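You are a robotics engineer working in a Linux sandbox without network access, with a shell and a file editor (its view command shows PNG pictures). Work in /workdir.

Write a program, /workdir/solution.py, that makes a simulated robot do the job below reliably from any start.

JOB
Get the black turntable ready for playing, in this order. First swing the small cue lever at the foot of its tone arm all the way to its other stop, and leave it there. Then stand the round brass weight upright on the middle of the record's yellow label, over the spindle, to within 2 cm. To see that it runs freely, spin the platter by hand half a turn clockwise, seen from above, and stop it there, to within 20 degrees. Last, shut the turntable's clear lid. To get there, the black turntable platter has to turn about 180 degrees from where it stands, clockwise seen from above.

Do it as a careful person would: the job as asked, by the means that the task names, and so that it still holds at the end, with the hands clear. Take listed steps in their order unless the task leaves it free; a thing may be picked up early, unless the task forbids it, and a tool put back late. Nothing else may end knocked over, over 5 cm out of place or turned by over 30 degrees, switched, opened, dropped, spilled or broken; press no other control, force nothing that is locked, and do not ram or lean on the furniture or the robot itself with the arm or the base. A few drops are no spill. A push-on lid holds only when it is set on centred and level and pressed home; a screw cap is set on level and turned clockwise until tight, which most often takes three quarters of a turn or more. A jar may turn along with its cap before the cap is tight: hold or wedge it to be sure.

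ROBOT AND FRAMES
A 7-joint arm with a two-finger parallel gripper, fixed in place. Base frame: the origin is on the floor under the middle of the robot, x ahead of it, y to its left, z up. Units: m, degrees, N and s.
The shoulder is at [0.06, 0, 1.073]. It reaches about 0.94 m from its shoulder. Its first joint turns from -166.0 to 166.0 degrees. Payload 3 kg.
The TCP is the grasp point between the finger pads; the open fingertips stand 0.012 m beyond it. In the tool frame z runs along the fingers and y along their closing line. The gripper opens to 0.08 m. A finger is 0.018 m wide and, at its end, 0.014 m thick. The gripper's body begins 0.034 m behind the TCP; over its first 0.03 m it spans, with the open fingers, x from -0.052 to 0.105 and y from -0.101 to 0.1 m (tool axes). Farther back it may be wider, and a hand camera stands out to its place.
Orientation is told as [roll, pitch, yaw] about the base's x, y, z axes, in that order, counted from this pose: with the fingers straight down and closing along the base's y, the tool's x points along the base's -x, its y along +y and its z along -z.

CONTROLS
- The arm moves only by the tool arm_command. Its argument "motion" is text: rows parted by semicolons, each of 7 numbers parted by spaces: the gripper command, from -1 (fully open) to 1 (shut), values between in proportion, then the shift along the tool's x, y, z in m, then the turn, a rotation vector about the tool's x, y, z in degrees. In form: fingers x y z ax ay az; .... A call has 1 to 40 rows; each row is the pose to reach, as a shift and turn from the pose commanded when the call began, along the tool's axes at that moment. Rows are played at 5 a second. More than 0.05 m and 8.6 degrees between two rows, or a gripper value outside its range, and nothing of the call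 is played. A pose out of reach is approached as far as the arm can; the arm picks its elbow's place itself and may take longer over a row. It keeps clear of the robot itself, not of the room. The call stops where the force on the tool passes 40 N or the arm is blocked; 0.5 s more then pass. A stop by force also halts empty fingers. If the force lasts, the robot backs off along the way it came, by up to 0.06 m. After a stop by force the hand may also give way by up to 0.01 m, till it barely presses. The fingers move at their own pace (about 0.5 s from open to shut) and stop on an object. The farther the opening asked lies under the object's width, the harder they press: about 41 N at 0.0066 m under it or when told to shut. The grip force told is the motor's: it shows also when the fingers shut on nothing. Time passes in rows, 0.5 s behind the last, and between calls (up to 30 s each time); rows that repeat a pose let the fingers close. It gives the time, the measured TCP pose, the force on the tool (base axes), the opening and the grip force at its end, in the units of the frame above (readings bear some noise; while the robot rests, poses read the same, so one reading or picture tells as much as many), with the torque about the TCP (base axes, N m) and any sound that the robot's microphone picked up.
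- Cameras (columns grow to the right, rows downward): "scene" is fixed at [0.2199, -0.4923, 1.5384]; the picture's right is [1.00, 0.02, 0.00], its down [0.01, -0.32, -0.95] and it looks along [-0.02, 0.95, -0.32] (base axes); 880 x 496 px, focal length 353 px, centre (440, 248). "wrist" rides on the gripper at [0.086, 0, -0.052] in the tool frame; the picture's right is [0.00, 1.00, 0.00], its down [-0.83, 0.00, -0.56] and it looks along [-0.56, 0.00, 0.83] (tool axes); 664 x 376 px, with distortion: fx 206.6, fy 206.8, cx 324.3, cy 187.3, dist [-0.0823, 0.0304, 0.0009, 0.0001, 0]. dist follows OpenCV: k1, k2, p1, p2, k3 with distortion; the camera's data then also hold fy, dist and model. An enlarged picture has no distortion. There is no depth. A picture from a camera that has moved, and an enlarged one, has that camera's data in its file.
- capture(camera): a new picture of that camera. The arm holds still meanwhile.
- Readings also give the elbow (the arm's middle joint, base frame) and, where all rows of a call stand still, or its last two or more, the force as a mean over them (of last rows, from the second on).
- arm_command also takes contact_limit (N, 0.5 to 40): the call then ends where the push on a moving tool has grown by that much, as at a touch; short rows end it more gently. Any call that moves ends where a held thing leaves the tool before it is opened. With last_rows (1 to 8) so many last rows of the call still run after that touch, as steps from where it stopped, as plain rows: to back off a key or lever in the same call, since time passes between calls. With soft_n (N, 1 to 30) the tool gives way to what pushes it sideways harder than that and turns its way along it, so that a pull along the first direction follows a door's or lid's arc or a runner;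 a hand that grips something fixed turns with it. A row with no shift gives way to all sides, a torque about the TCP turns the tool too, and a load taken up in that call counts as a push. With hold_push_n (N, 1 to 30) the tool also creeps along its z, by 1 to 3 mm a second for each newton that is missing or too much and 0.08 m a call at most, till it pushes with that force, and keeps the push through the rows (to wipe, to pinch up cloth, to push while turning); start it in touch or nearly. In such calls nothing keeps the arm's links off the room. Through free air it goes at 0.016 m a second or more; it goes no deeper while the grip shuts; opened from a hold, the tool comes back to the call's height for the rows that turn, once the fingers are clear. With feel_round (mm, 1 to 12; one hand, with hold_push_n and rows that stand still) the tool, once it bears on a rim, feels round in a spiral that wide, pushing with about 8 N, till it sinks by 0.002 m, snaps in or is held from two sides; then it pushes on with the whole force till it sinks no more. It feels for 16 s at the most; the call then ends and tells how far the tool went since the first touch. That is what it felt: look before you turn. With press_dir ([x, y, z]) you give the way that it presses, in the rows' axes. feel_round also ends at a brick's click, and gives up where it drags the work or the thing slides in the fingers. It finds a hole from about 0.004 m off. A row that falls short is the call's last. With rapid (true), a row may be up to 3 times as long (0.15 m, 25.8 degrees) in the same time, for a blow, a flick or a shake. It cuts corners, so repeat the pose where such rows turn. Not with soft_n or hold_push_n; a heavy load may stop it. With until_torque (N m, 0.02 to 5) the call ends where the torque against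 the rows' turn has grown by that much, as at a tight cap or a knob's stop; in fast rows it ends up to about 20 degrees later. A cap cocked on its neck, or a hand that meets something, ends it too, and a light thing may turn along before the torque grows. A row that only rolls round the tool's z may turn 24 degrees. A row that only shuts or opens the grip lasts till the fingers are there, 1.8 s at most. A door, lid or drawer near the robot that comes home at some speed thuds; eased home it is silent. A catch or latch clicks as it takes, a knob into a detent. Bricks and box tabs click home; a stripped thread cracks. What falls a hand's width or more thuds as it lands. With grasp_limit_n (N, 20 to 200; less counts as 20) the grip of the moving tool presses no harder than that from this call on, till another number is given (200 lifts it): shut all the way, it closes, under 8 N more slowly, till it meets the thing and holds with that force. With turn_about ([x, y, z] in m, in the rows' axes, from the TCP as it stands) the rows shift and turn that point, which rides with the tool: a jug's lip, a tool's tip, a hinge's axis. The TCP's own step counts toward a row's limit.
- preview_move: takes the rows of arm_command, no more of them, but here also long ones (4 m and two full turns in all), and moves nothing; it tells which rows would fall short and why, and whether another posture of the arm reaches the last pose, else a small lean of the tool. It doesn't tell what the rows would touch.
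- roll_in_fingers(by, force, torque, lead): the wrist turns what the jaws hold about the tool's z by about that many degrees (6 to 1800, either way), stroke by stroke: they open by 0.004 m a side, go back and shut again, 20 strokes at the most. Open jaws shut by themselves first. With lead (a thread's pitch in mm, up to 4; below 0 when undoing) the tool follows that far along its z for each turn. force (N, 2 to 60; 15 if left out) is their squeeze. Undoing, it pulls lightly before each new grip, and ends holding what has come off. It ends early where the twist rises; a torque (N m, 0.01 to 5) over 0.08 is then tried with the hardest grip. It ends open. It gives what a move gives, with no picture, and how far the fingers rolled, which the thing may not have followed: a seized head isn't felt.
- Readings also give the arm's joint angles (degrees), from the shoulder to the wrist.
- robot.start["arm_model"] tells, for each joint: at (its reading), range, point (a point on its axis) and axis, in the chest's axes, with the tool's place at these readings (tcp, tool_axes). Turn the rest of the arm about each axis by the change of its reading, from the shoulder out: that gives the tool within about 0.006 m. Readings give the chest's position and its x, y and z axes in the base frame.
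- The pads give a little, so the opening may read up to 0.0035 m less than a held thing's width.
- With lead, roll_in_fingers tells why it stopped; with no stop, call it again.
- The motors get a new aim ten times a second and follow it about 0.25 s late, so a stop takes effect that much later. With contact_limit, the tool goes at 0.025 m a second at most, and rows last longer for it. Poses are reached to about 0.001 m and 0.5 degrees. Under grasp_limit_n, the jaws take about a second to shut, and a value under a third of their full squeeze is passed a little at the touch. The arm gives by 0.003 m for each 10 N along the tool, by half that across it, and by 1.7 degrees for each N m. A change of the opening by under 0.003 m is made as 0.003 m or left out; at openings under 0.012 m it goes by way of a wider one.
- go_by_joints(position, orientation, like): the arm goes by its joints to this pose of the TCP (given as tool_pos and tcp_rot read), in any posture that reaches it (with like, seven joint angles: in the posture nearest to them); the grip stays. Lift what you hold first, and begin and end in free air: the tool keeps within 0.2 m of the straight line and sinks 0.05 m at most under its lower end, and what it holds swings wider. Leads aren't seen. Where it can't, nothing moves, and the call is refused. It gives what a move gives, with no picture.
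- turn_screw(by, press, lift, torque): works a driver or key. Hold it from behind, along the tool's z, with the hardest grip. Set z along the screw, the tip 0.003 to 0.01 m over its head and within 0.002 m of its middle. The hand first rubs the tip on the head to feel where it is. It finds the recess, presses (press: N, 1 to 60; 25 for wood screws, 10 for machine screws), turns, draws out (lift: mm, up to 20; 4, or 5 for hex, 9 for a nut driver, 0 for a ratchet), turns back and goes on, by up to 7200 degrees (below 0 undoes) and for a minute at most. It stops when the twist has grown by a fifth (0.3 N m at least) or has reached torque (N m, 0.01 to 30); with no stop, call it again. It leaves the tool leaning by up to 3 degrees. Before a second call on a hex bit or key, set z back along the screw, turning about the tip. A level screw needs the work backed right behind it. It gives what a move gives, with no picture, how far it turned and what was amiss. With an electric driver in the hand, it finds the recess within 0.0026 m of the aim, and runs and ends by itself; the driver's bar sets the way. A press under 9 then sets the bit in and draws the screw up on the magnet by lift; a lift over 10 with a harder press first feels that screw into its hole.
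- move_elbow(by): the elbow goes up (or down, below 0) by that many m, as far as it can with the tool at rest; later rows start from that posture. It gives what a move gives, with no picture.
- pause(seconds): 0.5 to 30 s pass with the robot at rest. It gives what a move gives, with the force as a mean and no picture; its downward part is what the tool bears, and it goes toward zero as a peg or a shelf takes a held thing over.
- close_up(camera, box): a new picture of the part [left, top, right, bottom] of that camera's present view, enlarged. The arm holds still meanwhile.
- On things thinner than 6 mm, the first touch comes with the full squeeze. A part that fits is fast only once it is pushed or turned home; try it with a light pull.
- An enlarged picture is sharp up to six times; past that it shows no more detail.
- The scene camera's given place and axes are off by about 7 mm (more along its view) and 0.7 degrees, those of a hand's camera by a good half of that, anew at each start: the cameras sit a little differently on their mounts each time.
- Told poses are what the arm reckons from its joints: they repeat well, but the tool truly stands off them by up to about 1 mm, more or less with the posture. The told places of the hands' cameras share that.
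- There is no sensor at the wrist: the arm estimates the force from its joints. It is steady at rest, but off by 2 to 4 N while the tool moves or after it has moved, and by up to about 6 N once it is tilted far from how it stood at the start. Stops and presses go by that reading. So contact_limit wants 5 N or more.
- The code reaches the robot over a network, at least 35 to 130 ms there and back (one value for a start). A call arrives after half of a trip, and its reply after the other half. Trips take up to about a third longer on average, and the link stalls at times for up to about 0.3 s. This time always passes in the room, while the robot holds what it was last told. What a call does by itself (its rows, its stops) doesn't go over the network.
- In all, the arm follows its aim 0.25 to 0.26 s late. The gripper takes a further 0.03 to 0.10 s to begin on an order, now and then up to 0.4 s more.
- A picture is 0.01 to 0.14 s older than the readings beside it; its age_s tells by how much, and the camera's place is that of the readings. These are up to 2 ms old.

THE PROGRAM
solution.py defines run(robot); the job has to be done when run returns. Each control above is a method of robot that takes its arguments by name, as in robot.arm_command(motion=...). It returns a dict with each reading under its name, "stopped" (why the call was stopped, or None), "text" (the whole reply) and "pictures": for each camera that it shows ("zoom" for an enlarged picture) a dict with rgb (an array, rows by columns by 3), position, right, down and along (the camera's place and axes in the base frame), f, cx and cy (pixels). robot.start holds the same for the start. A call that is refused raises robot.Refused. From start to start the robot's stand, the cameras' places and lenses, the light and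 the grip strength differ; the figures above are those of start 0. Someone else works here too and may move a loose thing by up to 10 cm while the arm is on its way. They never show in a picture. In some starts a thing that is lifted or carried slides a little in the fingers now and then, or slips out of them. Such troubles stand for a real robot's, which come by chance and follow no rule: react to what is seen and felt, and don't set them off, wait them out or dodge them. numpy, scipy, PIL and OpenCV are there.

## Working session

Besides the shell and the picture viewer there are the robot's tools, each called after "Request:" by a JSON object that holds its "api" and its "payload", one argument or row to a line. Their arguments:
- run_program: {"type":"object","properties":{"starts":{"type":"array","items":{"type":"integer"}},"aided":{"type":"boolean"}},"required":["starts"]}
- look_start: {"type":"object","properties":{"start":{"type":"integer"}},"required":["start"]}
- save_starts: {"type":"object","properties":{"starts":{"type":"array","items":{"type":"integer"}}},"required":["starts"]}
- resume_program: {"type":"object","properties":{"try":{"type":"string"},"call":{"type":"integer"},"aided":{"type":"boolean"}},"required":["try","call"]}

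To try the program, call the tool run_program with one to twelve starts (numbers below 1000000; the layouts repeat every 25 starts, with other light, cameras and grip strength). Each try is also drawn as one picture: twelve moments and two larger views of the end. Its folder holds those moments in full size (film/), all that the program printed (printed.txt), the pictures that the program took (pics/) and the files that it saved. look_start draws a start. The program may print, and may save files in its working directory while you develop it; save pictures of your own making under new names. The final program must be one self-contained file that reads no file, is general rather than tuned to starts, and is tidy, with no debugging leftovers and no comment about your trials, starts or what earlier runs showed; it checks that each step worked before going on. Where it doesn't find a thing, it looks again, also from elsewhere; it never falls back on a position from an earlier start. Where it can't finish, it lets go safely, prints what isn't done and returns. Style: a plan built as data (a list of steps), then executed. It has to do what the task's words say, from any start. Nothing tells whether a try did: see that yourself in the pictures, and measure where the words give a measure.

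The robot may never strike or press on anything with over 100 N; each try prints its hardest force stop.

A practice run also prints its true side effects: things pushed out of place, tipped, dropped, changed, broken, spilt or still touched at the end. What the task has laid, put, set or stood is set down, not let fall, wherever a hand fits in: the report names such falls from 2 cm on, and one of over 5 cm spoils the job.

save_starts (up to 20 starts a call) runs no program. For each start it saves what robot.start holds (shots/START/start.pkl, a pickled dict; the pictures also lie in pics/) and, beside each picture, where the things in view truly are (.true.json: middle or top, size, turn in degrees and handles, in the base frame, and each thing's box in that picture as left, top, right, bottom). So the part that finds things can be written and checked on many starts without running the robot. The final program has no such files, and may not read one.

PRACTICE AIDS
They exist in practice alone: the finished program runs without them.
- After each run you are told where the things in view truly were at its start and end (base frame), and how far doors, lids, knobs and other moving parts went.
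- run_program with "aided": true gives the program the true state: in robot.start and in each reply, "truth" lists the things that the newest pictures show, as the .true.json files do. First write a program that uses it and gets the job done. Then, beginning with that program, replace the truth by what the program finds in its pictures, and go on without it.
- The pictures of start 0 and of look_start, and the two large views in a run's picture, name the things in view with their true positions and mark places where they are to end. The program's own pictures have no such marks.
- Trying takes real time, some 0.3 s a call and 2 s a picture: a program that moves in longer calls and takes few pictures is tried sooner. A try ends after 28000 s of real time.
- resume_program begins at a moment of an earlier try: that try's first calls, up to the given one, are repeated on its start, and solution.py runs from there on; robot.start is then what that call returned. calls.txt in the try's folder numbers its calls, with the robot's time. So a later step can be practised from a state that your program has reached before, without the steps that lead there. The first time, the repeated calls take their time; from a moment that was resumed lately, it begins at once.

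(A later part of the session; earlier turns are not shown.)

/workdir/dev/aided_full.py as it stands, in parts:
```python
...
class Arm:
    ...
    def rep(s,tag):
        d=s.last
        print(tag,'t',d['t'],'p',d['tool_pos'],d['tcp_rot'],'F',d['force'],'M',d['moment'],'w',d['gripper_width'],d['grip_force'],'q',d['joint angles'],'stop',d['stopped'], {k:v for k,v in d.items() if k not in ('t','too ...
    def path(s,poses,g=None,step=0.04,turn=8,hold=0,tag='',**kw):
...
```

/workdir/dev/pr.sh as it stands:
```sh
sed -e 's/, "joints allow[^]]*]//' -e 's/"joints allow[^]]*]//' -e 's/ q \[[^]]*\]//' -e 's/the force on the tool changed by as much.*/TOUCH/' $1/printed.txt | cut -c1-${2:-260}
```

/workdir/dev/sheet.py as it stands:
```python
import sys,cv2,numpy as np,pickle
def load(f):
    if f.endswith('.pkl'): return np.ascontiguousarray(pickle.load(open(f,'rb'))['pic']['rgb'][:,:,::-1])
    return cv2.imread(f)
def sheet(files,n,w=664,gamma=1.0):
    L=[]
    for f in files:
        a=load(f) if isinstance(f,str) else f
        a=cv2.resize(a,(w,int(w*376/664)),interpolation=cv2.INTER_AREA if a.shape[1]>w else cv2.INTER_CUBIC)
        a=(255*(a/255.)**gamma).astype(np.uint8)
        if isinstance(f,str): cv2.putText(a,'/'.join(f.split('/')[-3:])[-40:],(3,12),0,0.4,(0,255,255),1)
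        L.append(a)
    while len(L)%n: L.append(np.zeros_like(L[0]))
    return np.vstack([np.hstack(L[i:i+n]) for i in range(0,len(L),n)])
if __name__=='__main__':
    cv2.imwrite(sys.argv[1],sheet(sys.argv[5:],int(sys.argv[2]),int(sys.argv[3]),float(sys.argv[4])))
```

```bash
cd /workdir
for s in 2 3 11; do echo == $s; sh dev/pr.sh runs/010_start$s 230 | awk '/T black turntable cue/{f=1} f' | grep -v "^rim\|^touch\|^off\|^r \|^spin" | sed -e 's/ M \[[^]]*\]//' | head -$([ $s = 11 ] && echo 22 || echo 30); done
```

```text
== 2
  T black turntable cue lever {'centre': [0.404, 0.438, 1.003], 'now': 50.0}
over t 41.5 p [0.0813, 0.4401, 1.1995] [0.0, 0.0, 45.0] F [0.3, -0.6, 1.5] w 0.0802 0.1 stop None {}
  T brass weight {'centre': [-0.015, 0.531, 0.986], 'yaw': -45.0, 'tilt': 0}
over t 43.5 p [-0.0151, 0.5311, 1.0601] [0.0, 0.1, 45.0] F [-1.7, -0.5, 0.9] w 0.0802 0.2 stop None {}
  T brass weight {'centre': [0.023, 0.595, 0.986], 'yaw': -48.0, 'tilt': 0}
over t 45.0 p [0.0233, 0.5945, 1.0598] [0.0, 0.1, 45.0] F [-0.3, -0.2, -0.4] w 0.0802 0.0 stop None {}
  T brass weight {'centre': [0.023, 0.595, 0.986], 'yaw': -48.0, 'tilt': 0}
 t 46.3 p [0.0228, 0.5949, 1.0265] [0.1, -0.2, 45.0] F [-0.4, 0.2, 0.4] w 0.0802 0.0 stop None {}
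 t 47.3 p [0.0228, 0.5948, 1.0266] [0.1, -0.2, 45.0] F [-0.4, 0.2, 0.3] w 0.0802 0.1 stop None {}
 t 48.3 p [0.0231, 0.596, 1.0251] [-0.2, 0.3, 45.0] F [-1.0, 0.6, 1.9] w 0.0802 0.0 stop None {}
  T brass weight {'centre': [0.023, 0.595, 0.986], 'yaw': -48.0, 'tilt': 0}
down t 50.4 p [0.0229, 0.5961, 1.0083] [-0.3, 0.2, 45.0] F [-0.3, -0.5, 1.0] w 0.0802 0.1 stop stopped in row 1: TOUCH
grip t 51.8 p [0.0232, 0.5948, 1.0083] [0.0, -0.2, 45.0] F [-1.0, -0.3, 1.2] w 0.0426 29.1 stop None {'mean force': [-1.28, -0.67, 1.35]}
  T brass weight {'centre': [0.023, 0.595, 0.986], 'yaw': -48.0, 'tilt': 0}
lift t 53.2 p [0.0231, 0.5956, 1.0229] [0.3, 0.2, 45.0] F [-1.3, -0.4, -3.6] w 0.0426 29.7 stop None {}
  T brass weight {'centre': [0.023, 0.595, 1.001], 'yaw': -48.0, 'tilt': 0}
carry t 55.3 p [0.1281, 0.5754, 1.0262] [0.0, -0.3, 45.1] F [-2.7, -1.3, 3.6] w 0.0422 27.3 stop None {}
  T brass weight {'centre': [0.115, 0.562, 1.017], 'yaw': -45.0, 'tilt': 90}
carry t 57.8 p [0.1985, 0.5592, 1.0305] [-0.2, 0.6, 45.3] F [-6.9, -3.8, -3.2] w 0.0422 27.0 stop None {}
 t 58.8 p [0.2032, 0.5607, 1.0333] [-0.2, 0.1, 44.6] F [-5.5, -5.4, -3.4] w 0.0422 26.6 stop None {}
 t 60.1 p [0.2031, 0.5609, 1.0344] [0.0, -0.1, 45.1] F [-3.9, -4.2, -3.1] w 0.0422 27.6 stop None {}
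 t 61.1 p [0.203, 0.5614, 1.0349] [-0.1, -0.1, 45.1] F [-3.7, -4.4, -2.2] w 0.0422 27.6 stop None {}
  T brass weight {'centre': [0.19, 0.548, 1.029], 'yaw': -42.0, 'tilt': 102}
set t 62.8 p [0.2015, 0.561, 1.0294] [0.0, -0.2, 45.1] F [-3.6, -2.6, -2.5] w 0.0422 27.2 stop stopped in row 4: TOUCH
  T brass weight {'centre': [0.188, 0.548, 1.023], 'yaw': -43.0, 'tilt': 102}
open t 64.6 p [0.2026, 0.5631, 1.0296] [0.0, -0.3, 45.1] F [-0.6, -0.7, 0.6] w 0.0802 0.1 stop None {'mean force': [-0.64, -0.43, 0.6]}
label t 66.0 p [0.2029, 0.5604, 1.1096] [0.2, 0.0, 44.8] F [-0.9, 0.2, 1.0] w 0.0802 0.0 stop None {}
  T black turntable platter {'centre': [0.202, 0.561, 0.981], 'now': -17.1}
  T brass weight {'centre': [0.176, 0.536, 1.018], 'yaw': -46.0, 'tilt': 90}
label t 80.4 p [0.2013, 0.5621, 1.1099] [-0.5, -0.1, 45.1] F [-1.4, -1.1, 0.8] w 0.0 21.4 stop None {}
== 3
  T black turntable cue lever {'centre': [0.404, 0.508, 1.003], 'now': 50.0}
over t 38.3 p [0.0817, 0.5118, 1.2007] [0.1, -0.2, 45.0] F [0.1, -0.6, -0.7] w 0.08 0.2 stop None {, 'stops so far': 1}
  T brass weight {'centre': [-0.015, 0.602, 0.986], 'yaw': -45.0, 'tilt': 0}
over t 40.2 p [-0.0159, 0.6015, 1.0601] [-0.1, 0.0, 45.0] F [-0.5, -0.1, -0.9] w 0.08 0.0 stop None {, 'stops so far': 1}
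  T brass weight {'centre': [-0.015, 0.602, 0.986], 'yaw': -45.0, 'tilt': 0}
 t 41.4 p [-0.0148, 0.6026, 1.0262] [-0.1, 0.0, 45.0] F [-0.6, -0.3, 0.9] w 0.08 0.1 stop None {, 'stops so far': 1}
 t 42.4 p [-0.0147, 0.6013, 1.0259] [0.5, 0.0, 45.0] F [-0.5, 0.1, 0.6] w 0.08 0.1 stop None {, 'stops so far': 1}
 t 43.3 p [-0.0154, 0.6018, 1.0261] [-0.1, 0.0, 45.0] F [0.0, 0.9, 0.4] w 0.08 0.1 stop None {, 'stops so far': 1}
  T brass weight {'centre': [-0.015, 0.602, 0.986], 'yaw': -45.0, 'tilt': 0}
down t 45.9 p [-0.0147, 0.6022, 0.9872] [0.0, 0.0, 45.0] F [0.6, 0.1, 1.7] w 0.08 0.0 stop None {, 'stops so far': 1}
grip t 47.5 p [-0.0147, 0.6022, 0.9871] [-0.3, 0.0, 45.0] F [0.3, 0.5, 1.9] w 0.043 40.4 stop None {'mean force': [0.6, 0.35, 1.81], 'stops so far': 1}
  T brass weight {'centre': [-0.015, 0.602, 0.986], 'yaw': -45.0, 'tilt': 0}
lift t 49.2 p [-0.0152, 0.6023, 1.0229] [0.3, 0.1, 45.0] F [0.5, 1.8, 0.3] w 0.0 31.0 stop stopped in row 4: the held thing left the tool; the commanded pose is now the measured one {, 'stops so far': 1, 'stopp
  T brass weight {'centre': [-0.018, 0.604, 0.986], 'yaw': -45.0, 'tilt': 0}
over t 50.2 p [-0.0185, 0.604, 1.0605] [-0.1, -0.2, 45.0] F [0.9, 0.1, -1.0] w 0.08 0.1 stop None {, 'stops so far': 1}
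  T brass weight {'centre': [-0.018, 0.604, 0.986], 'yaw': -45.0, 'tilt': 0}
 t 51.4 p [-0.0173, 0.6035, 1.0255] [0.0, 0.3, 44.9] F [0.6, -0.6, 1.4] w 0.08 0.1 stop None {, 'stops so far': 1}
 t 52.4 p [-0.0183, 0.604, 1.0265] [0.0, -0.2, 45.0] F [0.7, -0.5, 1.0] w 0.08 0.0 stop None {, 'stops so far': 1}
 t 53.4 p [-0.0184, 0.6041, 1.0252] [0.1, -0.2, 45.0] F [-0.1, -0.7, 0.9] w 0.08 0.1 stop None {, 'stops so far': 1}
  T brass weight {'centre': [-0.018, 0.604, 0.986], 'yaw': -45.0, 'tilt': 0}
down t 55.9 p [-0.0176, 0.604, 0.9872] [0.0, 0.2, 45.0] F [0.1, 0.1, 1.5] w 0.08 0.1 stop None {, 'stops so far': 1}
grip t 57.8 p [-0.0176, 0.6039, 0.9872] [0.0, 0.2, 45.0] F [0.5, 0.6, 1.6] w 0.043 39.9 stop None {'mean force': [0.01, -0.21, 1.76], 'stops so far': 1}
  T brass weight {'centre': [-0.018, 0.605, 0.986], 'yaw': -45.0, 'tilt': 0}
lift t 59.3 p [-0.018, 0.604, 1.023] [0.0, -0.2, 45.0] F [-0.3, 0.0, -5.4] w 0.043 40.0 stop None {, 'stops so far': 1}
  T brass weight {'centre': [-0.018, 0.605, 1.022], 'yaw': -45.0, 'tilt': 0}
carry t 61.8 p [0.1274, 0.623, 1.0228] [0.0, -0.1, 45.0] F [-0.7, 0.8, -4.2] w 0.043 40.1 stop None {, 'stops so far': 1}
  T brass weight {'centre': [0.127, 0.624, 1.022], 'yaw': -45.0, 'tilt': 0}
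carry t 64.0 p [0.2028, 0.6318, 1.0341] [0.0, -0.1, 45.0] F [-0.4, 0.9, -2.9] w 0.043 40.4 stop None {, 'stops so far': 1}
 t 65.0 p [0.2014, 0.6319, 1.0337] [-0.1, 0.4, 45.0] F [0.4, 1.0, -3.6] w 0.043 40.2 stop None {, 'stops so far': 1}
 t 66.0 p [0.2019, 0.6326, 1.0344] [0.0, -0.1, 45.0] F [0.0, -0.4, -3.8] w 0.043 40.1 stop None {, 'stops so far': 1}
== 11
  T black turntable cue lever {'centre': [0.404, 0.438, 1.003], 'now': 50.0}
over t 39.8 p [0.0825, 0.4414, 1.2012] [0.2, 0.2, 44.9] F [0.6, -0.4, 0.7] w 0.0801 0.0 stop None {}
  T brass weight {'centre': [-0.015, 0.531, 0.986], 'yaw': -45.0, 'tilt': 0}
over t 41.8 p [-0.0155, 0.5311, 1.0599] [0.0, 0.0, 45.2] F [-0.5, -0.3, 1.2] w 0.0801 0.0 stop None {}
  T brass weight {'centre': [0.028, 0.49, 0.986], 'yaw': -45.0, 'tilt': 0}
over t 43.2 p [0.028, 0.4897, 1.0599] [0.0, 0.0, 44.7] F [-0.1, -0.4, -0.2] w 0.0801 0.0 stop None {}
  T brass weight {'centre': [0.028, 0.49, 0.986], 'yaw': -45.0, 'tilt': 0}
 t 44.6 p [0.0278, 0.4894, 1.026] [-0.1, 0.0, 45.2] F [-0.1, 0.3, 0.9] w 0.0801 0.1 stop None {}
 t 45.6 p [0.0283, 0.4907, 1.0261] [0.0, 0.0, 45.2] F [-0.4, 0.1, 0.5] w 0.0801 0.1 stop None {}
 t 46.6 p [0.0283, 0.4906, 1.0261] [0.0, 0.0, 44.7] F [-0.1, 0.0, 0.5] w 0.0801 0.0 stop None {}
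  T brass weight {'centre': [0.028, 0.49, 0.986], 'yaw': -45.0, 'tilt': 0}
down t 49.3 p [0.0276, 0.4896, 0.9869] [0.0, 0.0, 45.2] F [0.5, -0.6, 0.3] w 0.0801 0.0 stop None {}
grip t 51.2 p [0.0277, 0.4895, 0.987] [0.0, 0.1, 44.8] F [-0.3, -1.9, 1.0] w 0.0429 22.2 stop None {'mean force': [0.23, -0.88, 0.6]}
  T brass weight {'centre': [0.028, 0.49, 0.986], 'yaw': -45.0, 'tilt': 0}
lift t 53.1 p [0.0277, 0.4894, 1.0232] [0.0, 0.1, 44.8] F [0.4, -0.9, -3.9] w 0.0429 22.8 stop None {}
  T brass weight {'centre': [0.028, 0.49, 1.022], 'yaw': -45.0, 'tilt': 0}
carry t 55.3 p [0.133, 0.5337, 1.0231] [0.0, -0.3, 45.3] F [-0.7, -0.1, -3.6] w 0.0429 22.0 stop None {}
  T brass weight {'centre': [0.133, 0.534, 1.022], 'yaw': -44.0, 'tilt': 0}
carry t 57.6 p [0.2023, 0.5612, 1.033] [-0.1, 0.2, 44.8] F [-1.1, -0.6, -3.5] w 0.0429 21.6 stop None {}
 t 58.6 p [0.2018, 0.5604, 1.0347] [0.0, -0.1, 45.2] F [0.5, 0.0, -3.8] w 0.0429 22.4 stop None {}
 t 59.6 p [0.2021, 0.5611, 1.0342] [0.0, -0.1, 45.2] F [0.8, -0.8, -2.5] w 0.0429 22.2 stop None {}
  T brass weight {'centre': [0.202, 0.562, 1.033], 'yaw': -45.0, 'tilt': 0}
```

```bash
cd /workdir
for s in 3 11; do echo == $s; grep -n -B2 -A1 -m1 "stops so far': 1" runs/010_start$s/printed.txt | cut -c1-420;  done;  grep -n -m1 "stops so far': 2" runs/010_start11/printed.txt | cut -c1-420; for s in 0 2 3 4 5 6 7 8 9 10 11 12; do echo $s $(sh dev/pr.sh runs/010_start$s 300 | grep -E "^(tip|in )" | sed -e 's/ M .*//' -e 's/ t .* F / F/' | tr '\n' ' ') $(grep -m1 "cue lever" runs/010_start$s/printed.txt | sed 's/.*now//') $(grep -m1 "^lift" runs/010_start$s/printed.txt | grep -o "heard.*" | cut -c1-20); done
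```

```text
== 3
1:survey t 0.8 p [-0.019, 0.3347, 1.5286] [0.0, 0.0, 0.0] F [-0.5, -0.2, -0.2] M [0.16, 0.08, 0.16] w 0.08 0.0 q [101.8, -3.6, 1.3, 45.2, 0.1, 138.3, 103.2] stop stopped in row 2: the arm was blocked (arm near the robot's body); the commanded pose is now the measured one {"joints allow a turn about the tool's z of": [10.0, -30.0], 'stops so far': 1, 'stopped in row 2': "the arm was blocked (arm near the robot's body)
2-over t 4.4 p [0.1108, 0.4838, 1.2191] [-0.1, 0.1, 44.9] F [0.2, 0.5, -0.9] M [-0.06, 0.19, 0.11] w 0.08 0.1 q [129.3, -17.9, -38.8, 111.4, -11.1, 83.0, 48.4] stop None {"joints allow a turn about the tool's z of": [70.0, -270.0], 'stops so far': 1}
== 11
46-touch t 70.9 p [0.1344, 0.4154, 0.9848] [0.0, 0.0, 64.9] F [0.0, -0.8, -0.6] M [0.08, 0.07, 0.05] w 0.0 17.1 q [21.2, -27.2, 58.9, 147.2, 29.9, 51.7, -7.5] stop stopped in row 14: the force on the tool changed by as much as was asked; the commanded pose now lies on the row's line, as far along as the tool got {"joints allow a turn about the tool's z of": [40.0, -220.0], 'stopped in row 14': "the force on the tool 
47-r 0.16052763002050463
48:spin t 75.4 p [0.0425, 0.5396, 0.9855] [-0.2, 0.1, 8.6] F [-0.8, -0.4, 0.4] M [-0.01, 0.03, -0.15] w 0.0 17.5 q [-11.0, -26.5, 98.7, 124.4, 32.1, 56.1, 60.7] stop stopped in row 20: the arm was blocked (hand on something outside); the commanded pose is now the measured one {"joints allow a turn about the tool's z of": [0.0, -290.0], 'stops so far': 1, 'stopped in row 20': 'the arm was blocked (hand on something ou
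49-off t 76.7 p [0.0365, 0.5429, 0.985] [-0.3, 0.1, 6.7] F [0.3, -0.4, 0.0] M [0.07, -0.12, -0.07] w 0.0 17.6 q [-11.8, -25.8, 100.2, 123.8, 31.2, 55.8, 63.9] stop stopped in row 4: the arm was blocked (arm near the robot's body); the commanded pose is now the measured one {"joints allow a turn about the tool's z of": [0.0, -290.0], 'stops so far': 2, 'stopped in row 4': "the arm was blocked (arm near the robot's bod
49:off t 76.7 p [0.0365, 0.5429, 0.985] [-0.3, 0.1, 6.7] F [0.3, -0.4, 0.0] M [0.07, -0.12, -0.07] w 0.0 17.6 q [-11.8, -25.8, 100.2, 123.8, 31.2, 55.8, 63.9] stop stopped in row 4: the arm was blocked (arm near the robot's body); the commanded pose is now the measured one {"joints allow a turn about the tool's z of": [0.0, -290.0], 'stops so far': 2, 'stopped in row 4': "the arm was blocked (arm near the robot's bod
0 tip z 0.9758932061239225 in F[0.8, -0.9, 1.1] tip [0.2255383 0.0390168 1.00069321] ': 50.0} heard': 'click', 'st
2 tip z 0.9758929891938276 in F[-1.0, 0.4, 0.5] tip [0.22655206 0.03946368 1.00197944] ': 50.0} heard': 'click', 'st
3 tip z 0.9752930434263924 in F[0.4, 0.0, -0.2] tip [0.22511382 0.03821639 1.00079299] ': 50.0} heard': 'click', 'st
4 tip z 0.9757550135168723 in F[-1.3, -1.5, -0.4] tip [0.22569617 0.03859546 1.00121753] ': 50.0} heard': 'click', 'st
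5 tip z 0.9755792795557783 in F[-0.7, -1.5, -0.4] tip [0.22656166 0.03931055 1.00144152] ': 50.0} heard': 'click', 'st
6 tip z 0.9753170378399169 in F[0.7, -4.6, 0.5] tip [0.22492708 0.03821672 1.00067923] ': 50.0} heard': 'click', 'st
7 tip z 0.9765170921881624 in F[0.0, -0.1, -2.0] tip [0.22501443 0.03898629 1.00160442] ': 50.0} heard': 'click', 'st
8 tip z 0.9758932061239225 in F[0.5, -4.3, -1.1] tip [0.22649807 0.03936865 1.00100442] ': 50.0} heard': 'click', 'st
9 tip z 0.9760415212716395 in F[-0.6, -1.3, 0.3] tip [0.22553819 0.03950321 1.00109304] ': 50.0} heard': 'click', 'st
10 tip z 0.9757175269731334 in F[-0.2, -0.6, -0.4] tip [0.22582902 0.03916974 1.00115583] ': 50.0} heard': 'click', 'st
11 tip z 0.9756930434263926 in F[0.9, 0.4, 2.3] tip [0.22554499 0.03894513 1.00155762] ': 50.0} heard': 'click', 'st
12 tip z 0.9756170921881625 in F[0.8, -1.9, -2.7] tip [0.22590831 0.03880759 1.00091753] ': 50.0} heard': 'click', 'st
```

```bash
cd /workdir
F=""; for s in 3 6 8 9 11 12; do for n in v1 l1z l2z w1z_0; do F="$F runs/010_start$s/$n.pkl"; done; done; python3 dev/sheet.py pics/a.png 4 400 1.0 $F
```

```text
(no output)
```

View /workdir/pics/a.png

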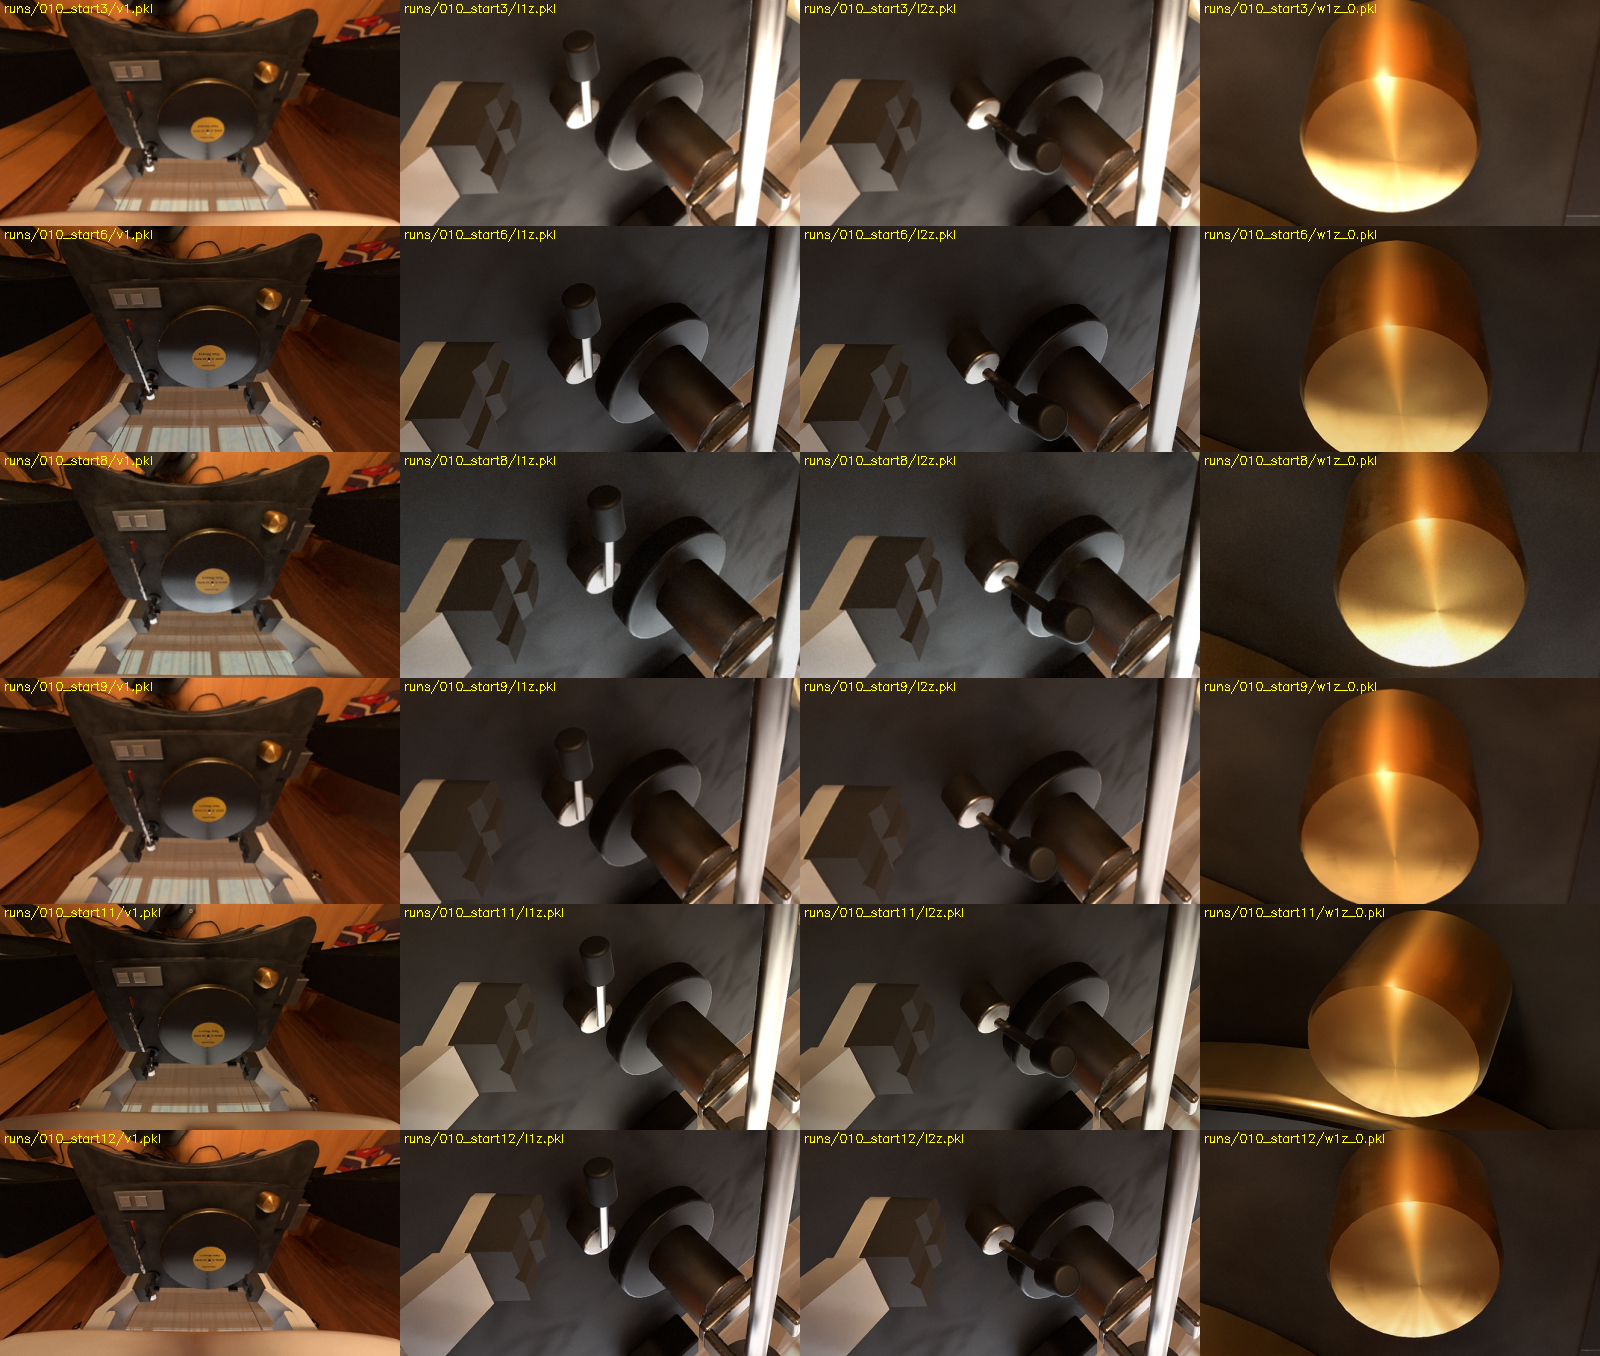

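```bash
cd /workdir; cat > dev/vis0.py <<'E'
import cv2
import numpy as np
from scipy.optimize import least_squares
from scipy.spatial.transform import Rotation
UP=np.array([0.,0,1]); LABEL_R=0.05
def unit(v): return v/np.linalg.norm(v,axis=-1,keepdims=True)
class View:
    def __init__(self, picture, mount=np.zeros(6)):
        self.picture = picture
        self.rgb = np.asarray(picture["rgb"], np.float32)
        told = np.column_stack([picture[k] for k in ("right", "down", "along")])
        self.origin = np.asarray(picture["position"]) + told @ mount[:3]
        self.axes = told @ Rotation.from_rotvec(mount[3:6]).as_matrix()
        self.focal = np.array([picture["f"], picture.get("fy", picture["f"])])
        self.centre = np.array([picture["cx"], picture["cy"]])
        self.dist = picture.get("dist")
    def project(self, points):
        local = (np.asarray(points) - self.origin) @ self.axes
        depth = np.maximum(local[..., 2], 1e-3)
        x, y = local[..., 0] / depth, local[..., 1] / depth
        if self.dist is not None:
            k1, k2, p1, p2, k3 = self.dist
            r = x * x + y * y
            k = 1 + r * (k1 + r * (k2 + r * k3))
            x, y = (x * k + 2 * p1 * x * y + p2 * (r + 2 * x * x), y * k + 2 * p2 * x * y + p1 * (r + 2 * y * y))
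        return np.stack([x, y], -1) * self.focal + self.centre
    def slopes(self, pixels):
        xy = (np.asarray(pixels, float).reshape(-1, 2) - self.centre) / self.focal
        if self.dist is not None:
            xy = cv2.undistortPoints(xy[:, None], np.eye(3), np.asarray(self.dist, float))[:, 0]
        return np.column_stack([xy, np.ones(len(xy))])
    def onto(self, pixels, z):
        rays = self.slopes(pixels) @ self.axes.T
        return self.origin + rays * ((z - self.origin[2]) / rays[:, 2:])
def sample(image, pixels):
    flat=np.asarray(pixels,np.float32).reshape(-1,2); n=len(flat); pad=-n%1000
    flat=np.pad(flat,((0,pad),(0,0))).reshape(-1,1000,2)
    out=cv2.remap(image,np.clip(flat,-9,9999),None,cv2.INTER_LINEAR,borderValue=(np.nan,)*4)
    return out.reshape(n+pad,*image.shape[2:])[:n].reshape(*np.shape(pixels)[:-1],*image.shape[2:])
def yellowness(rgb): return rgb[...,1]-rgb[...,2]
def circle(centre,radius,n=72):
    a=np.linspace(0,2*np.pi,n,endpoint=False)
    return np.asarray(centre)+radius*np.column_stack([np.cos(a),np.sin(a),np.zeros(n)])
def fit_circle(xy):
    s=np.linalg.lstsq(np.column_stack([2*xy,np.ones(len(xy))]),(xy**2).sum(1),rcond=None)[0]
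    r=np.linalg.norm(xy-s[:2],axis=1)
    return s[:2],r.mean(),r.std()
def find_labels(view):
    yellow=cv2.GaussianBlur(yellowness(view.rgb),(0,0),0.7); found=[]
    for level in (15,22,30,40,55,70):
        contours,_=cv2.findContours((yellow>level).astype(np.uint8),cv2.RETR_CCOMP,cv2.CHAIN_APPROX_NONE)
        for c in contours:
            area=cv2.contourArea(c)
            if area<60 or area<0.85*cv2.contourArea(cv2.convexHull(c)): continue
            rays=view.slopes(c)@view.axes.T
            if rays[:,2].max()>-0.1: continue
            mid,r,spread=fit_circle(rays[:,:2]/-rays[:,2:])
            if spread>0.08*r: continue
            centre=view.origin+np.append(mid,-1)*LABEL_R/r
            if not 0.5<centre[2]<1.3: continue
            inner=np.nanmedian(sample(yellow,view.project(circle(centre,0.75*LABEL_R))))
            ring=sample(yellow,view.project(np.vstack([circle(centre,x) for x in (0.07,0.1,0.13)])))
            plain=np.mean(ring<0.3*inner)
            if inner>level and plain>0.7: found.append((plain-3*spread/r-abs(level/inner-0.5),centre))
    found.sort(key=lambda x:-x[0]); out=[]
    for s,c in found:
        if all(np.linalg.norm(unit(c-view.origin)-unit(o-view.origin))>0.04 for o in out): out.append(c)
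    return out
def edge_points(view,image,points,normals,reach):
    """falling edge outward"""
    steps=np.linspace(-reach,reach,41)
    px=view.project(points[:,None]+steps[None,:,None]*normals[:,None])
    prof=sample(image,px)
    fall=np.nan_to_num(prof[:,:-2]-prof[:,2:])
    k=np.clip(fall.argmax(1),1,fall.shape[1]-2); i=np.arange(len(k))
    a,b,c=fall[i,k-1],fall[i,k],fall[i,k+1]
    off=steps[k+1]+(steps[1]-steps[0])*np.clip(0.5*(a-c)/np.minimum(a-2*b+c,-1e-6),-1,1)
    good=(b>0.35*np.median(b))&np.isfinite(prof).all(1)
    return view.project(points+off[:,None]*normals)[good]
def label_edge(view,centre):
    yellow=cv2.GaussianBlur(yellowness(view.rgb),(0,0),1.2)
    for reach in (0.012,0.003):
        ring=circle(centre,LABEL_R,120)
        px=edge_points(view,yellow,ring,unit(ring-centre),reach)
        pts=view.onto(px,centre[2])[:,:2]
        fit=least_squares(lambda x:np.linalg.norm(pts-x[:2],axis=1)-x[2],[*centre[:2],LABEL_R],loss='cauchy',f_scale=3e-4)
        centre=view.origin+(np.append(fit.x[:2],centre[2])-view.origin)*LABEL_R/fit.x[2]
    return centre,px[np.abs(fit.fun)<5e-4]
def calibrate(shots,centre,free=False,drift=4e-4):
    def res(x):
        out=[x[:3]/0.003,x[3:6]/np.radians(0.4),x[10:]/drift,[(x[9]-LABEL_R)/(0.01 if free else 1e-6)]]
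        for k,(pic,px) in enumerate(shots):
            c=x[6:9]+x[10+3*k:13+3*k]
            out.append((np.linalg.norm(View(pic,x[:6]).onto(px,c[2])-c,axis=1)-x[9])/3e-4)
        return np.concatenate(out)
    x=least_squares(res,np.r_[np.zeros(6),centre,LABEL_R,np.zeros(3*len(shots))],x_scale=1e-3).x
    return x
E
cat > dev/t1.py <<'E'
import sys,pickle,glob,json,warnings; warnings.simplefilter('ignore'); sys.path.insert(0,'dev')
from vis0 import *
np.set_printoptions(precision=2,suppress=True,linewidth=200)
miss=0
for s in range(30):
    d=pickle.load(open(f'shots/{s}/start.pkl','rb')); t=[x for x in json.load(open(f'shots/{s}/pics/000_scene.true.json'))['things'] if 'top' in x][0]['top']
    print(s,[[np.round((c-t)*1e3).astype(int).tolist() for c in find_labels(View(d['pictures'][k]))] for k in ('wrist','scene')],end=' | ')
print()
for r in ['runs/009_start1']+sorted(glob.glob('runs/010_*')):
    ld=lambda n: pickle.load(open(f'{r}/{n}.pkl','rb'))
    t=np.array([x for x in ld('v1')['truth'] if 'top' in x][0]['top'])
    c0=find_labels(View(ld('v0')['pic'])); c1=find_labels(View(ld('v1')['pic']))
    shots=[]
    for n in ('v1z','c0z','c1z','c2z','c3z'):
        p=ld(n)['pic']; p['rgb']=np.asarray(p['rgb'],np.float32); c,px=label_edge(View(p),c1[0]); shots.append((p,px))
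    x=calibrate(shots,c1[0]); xf=calibrate(shots,c1[0],True)
    print(r[-7:],len(c0),len(c1),(c1[0]-t)*1e3,[len(p) for _,p in shots],'mount',x[:3]*1e3,np.degrees(x[3:6]),'err',(x[6:9]-t)*1e3,'drift %.2f'%(np.abs(x[10:]).max()*1e3),'R %.2f'%(xf[9]*1e3),(xf[6:9]-t)*1e3)
E
python3 dev/t1.py
```

```text
0 [[[6, 1, 2]], [[-10, 14, 16]]] | 1 [[[-1, 1, -1]], [[16, -39, 34]]] | 2 [[[0, 1, -7]], [[-2, 18, -27]]] | 3 [[[-5, -4, -7]], [[-18, 26, -6]]] | 4 [[], [[-5, 14, -6]]] | 5 [[[-2, -5, 5]], [[-1, -21, 28]]] | 6 [[[-4, 1, 0]], [[-24, 18, 4]]] | 7 [[[6, -5, -12]], [[-21, 79, -31]]] | 8 [[[-7, 9, 3]], [[2, 11, -17]]] | 9 [[[0, -2, 6]], [[8, 36, -11]]] | 10 [[[0, 0, 1]], [[-42, 55, -22]]] | 11 [[], [[-7, 11, 1]]] | 12 [[[0, 11, -13]], [[-1, 35, -15]]] | 13 [[[3, 2, -17]], [[1, 17, 16]]] | 14 [[[5, -3, -3]], [[14, -10, 10]]] | 15 [[[5, 5, -9]], [[3, 26, 2]]] | 16 [[[5, 4, 4]], [[-5, -17, 10]]] | 17 [[[-2, 7, -1]], [[-9, 31, -15]]] | 18 [[[-1, 1, 2]], [[-17, 45, -26]]] | 19 [[[1, 6, -9]], [[-26, 41, -29]]] | 20 [[[-10, 0, -1]], [[-5, -27, 16]]] | 21 [[], [[4, -28, 23]]] | 22 [[[-9, 6, 0]], [[-2, 1, 5]]] | 23 [[[5, -2, -14]], [[5, 35, -34]]] | 24 [[[5, 2, -10]], [[-6, 35, -33]]] | 25 [[[-4, -1, 2]], [[5, 13, 10]]] | 26 [[[3, 5, -11]], [[12, 49, -21]]] | 27 [[[5, -1, -11]], [[-4, 58, -54]]] | 28 [[[7, 2, -8]], [[-35, 5, -11]]] | 29 [[[-4, 6, -10]], [[8, 12, -2]]] | 
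_start1 1 1 [ 2.06 -3.23 -1.42] [120, 120, 120, 120, 107] mount [2.93 1.37 4.09] [ 0.07 -0.04 -0.72] err [-0.76 -0.69  0.3 ] drift 0.57 R 49.78 [-0.88 -0.88  0.41]
_start0 1 1 [  7.2    6.76 -10.08] [120, 120, 120, 120, 119] mount [ 0.46  0.32 -3.97] [ 0.19  0.   -0.63] err [0.92 1.05 0.74] drift 0.42 R 49.77 [0.79 0.85 0.84]
start10 1 1 [ 3.76  6.85 -7.18] [120, 120, 120, 120, 120] mount [-1.15 -0.84 -1.39] [ 0.15  0.03 -0.48] err [-1.09  0.99  0.45] drift 0.38 R 49.84 [-1.18  0.85  0.53]
start11 0 1 [ 2.98  3.74 -7.16] [120, 120, 120, 120, 120] mount [-0.01  0.23 -5.88] [0.09 0.04 0.06] err [-0.39  1.16 -0.02] drift 0.20 R 49.94 [-0.42  1.11  0.01]
start12 1 1 [-1.26  3.79 -8.91] [120, 120, 120, 120, 120] mount [-2.04  3.7  -6.31] [ 0.03 -0.29 -0.03] err [1.38 1.07 0.02] drift 0.75 R 49.73 [1.22 0.84 0.15]
_start2 1 1 [ 5.9   5.96 -6.64] [120, 120, 120, 120, 120] mount [ 2.02 -1.06 -2.96] [ 0.28 -0.27  0.29] err [-0.05 -0.3   1.02] drift 0.23 R 49.81 [-0.15 -0.47  1.1 ]
_start3 1 1 [ 1.97 -1.29 -7.35] [120, 120, 120, 120, 111] mount [ 2.25  0.35 -3.66] [-0.35  0.15 -0.05] err [-0.3   0.49  0.24] drift 0.49 R 49.63 [-0.51  0.17  0.41]
_start4 0 1 [ 4.05  1.23 -3.8 ] [120, 120, 120, 120, 120] mount [ 1.55 -0.8   1.7 ] [ 0.01  0.15 -0.48] err [-0.37  0.14  1.19] drift 0.37 R 49.89 [-0.43  0.04  1.24]
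_start5 1 1 [ 2.78  0.75 -1.11] [120, 120, 120, 120, 120] mount [-1.78 -0.72  5.96] [0.05 0.5  0.11] err [1.11 0.77 0.02] drift 0.25 R 50.02 [1.12 0.79 0.01]
_start6 1 1 [ 3.46  3.77 -1.  ] [120, 120, 120, 120, 120] mount [ 0.43 -2.85  3.06] [ 0.06 -0.05  0.3 ] err [1.11 0.09 0.7 ] drift 0.40 R 49.95 [1.08 0.04 0.72]
_start7 1 1 [ 8.3   2.69 -9.79] [120, 120, 120, 120, 119] mount [ 0.32  0.55 -5.21] [ 0.15  0.43 -0.05] err [0.58 0.04 1.58] drift 0.44 R 49.84 [ 0.49 -0.1   1.65]
_start8 1 1 [-7.71  2.71  0.79] [120, 120, 120, 120, 104] mount [-5.46  4.48  5.99] [ 0.25 -0.49  0.17] err [ 1.24 -0.36  1.32] drift 0.33 R 49.87 [ 1.16 -0.47  1.38]
_start9 1 1 [ 4.02  0.28 -0.29] [120, 120, 120, 120, 119] mount [ 2.79 -2.5   0.99] [ 0.01 -0.1  -0.27] err [0.43 0.15 0.66] drift 0.19 R 49.97 [0.41 0.12 0.68]
```

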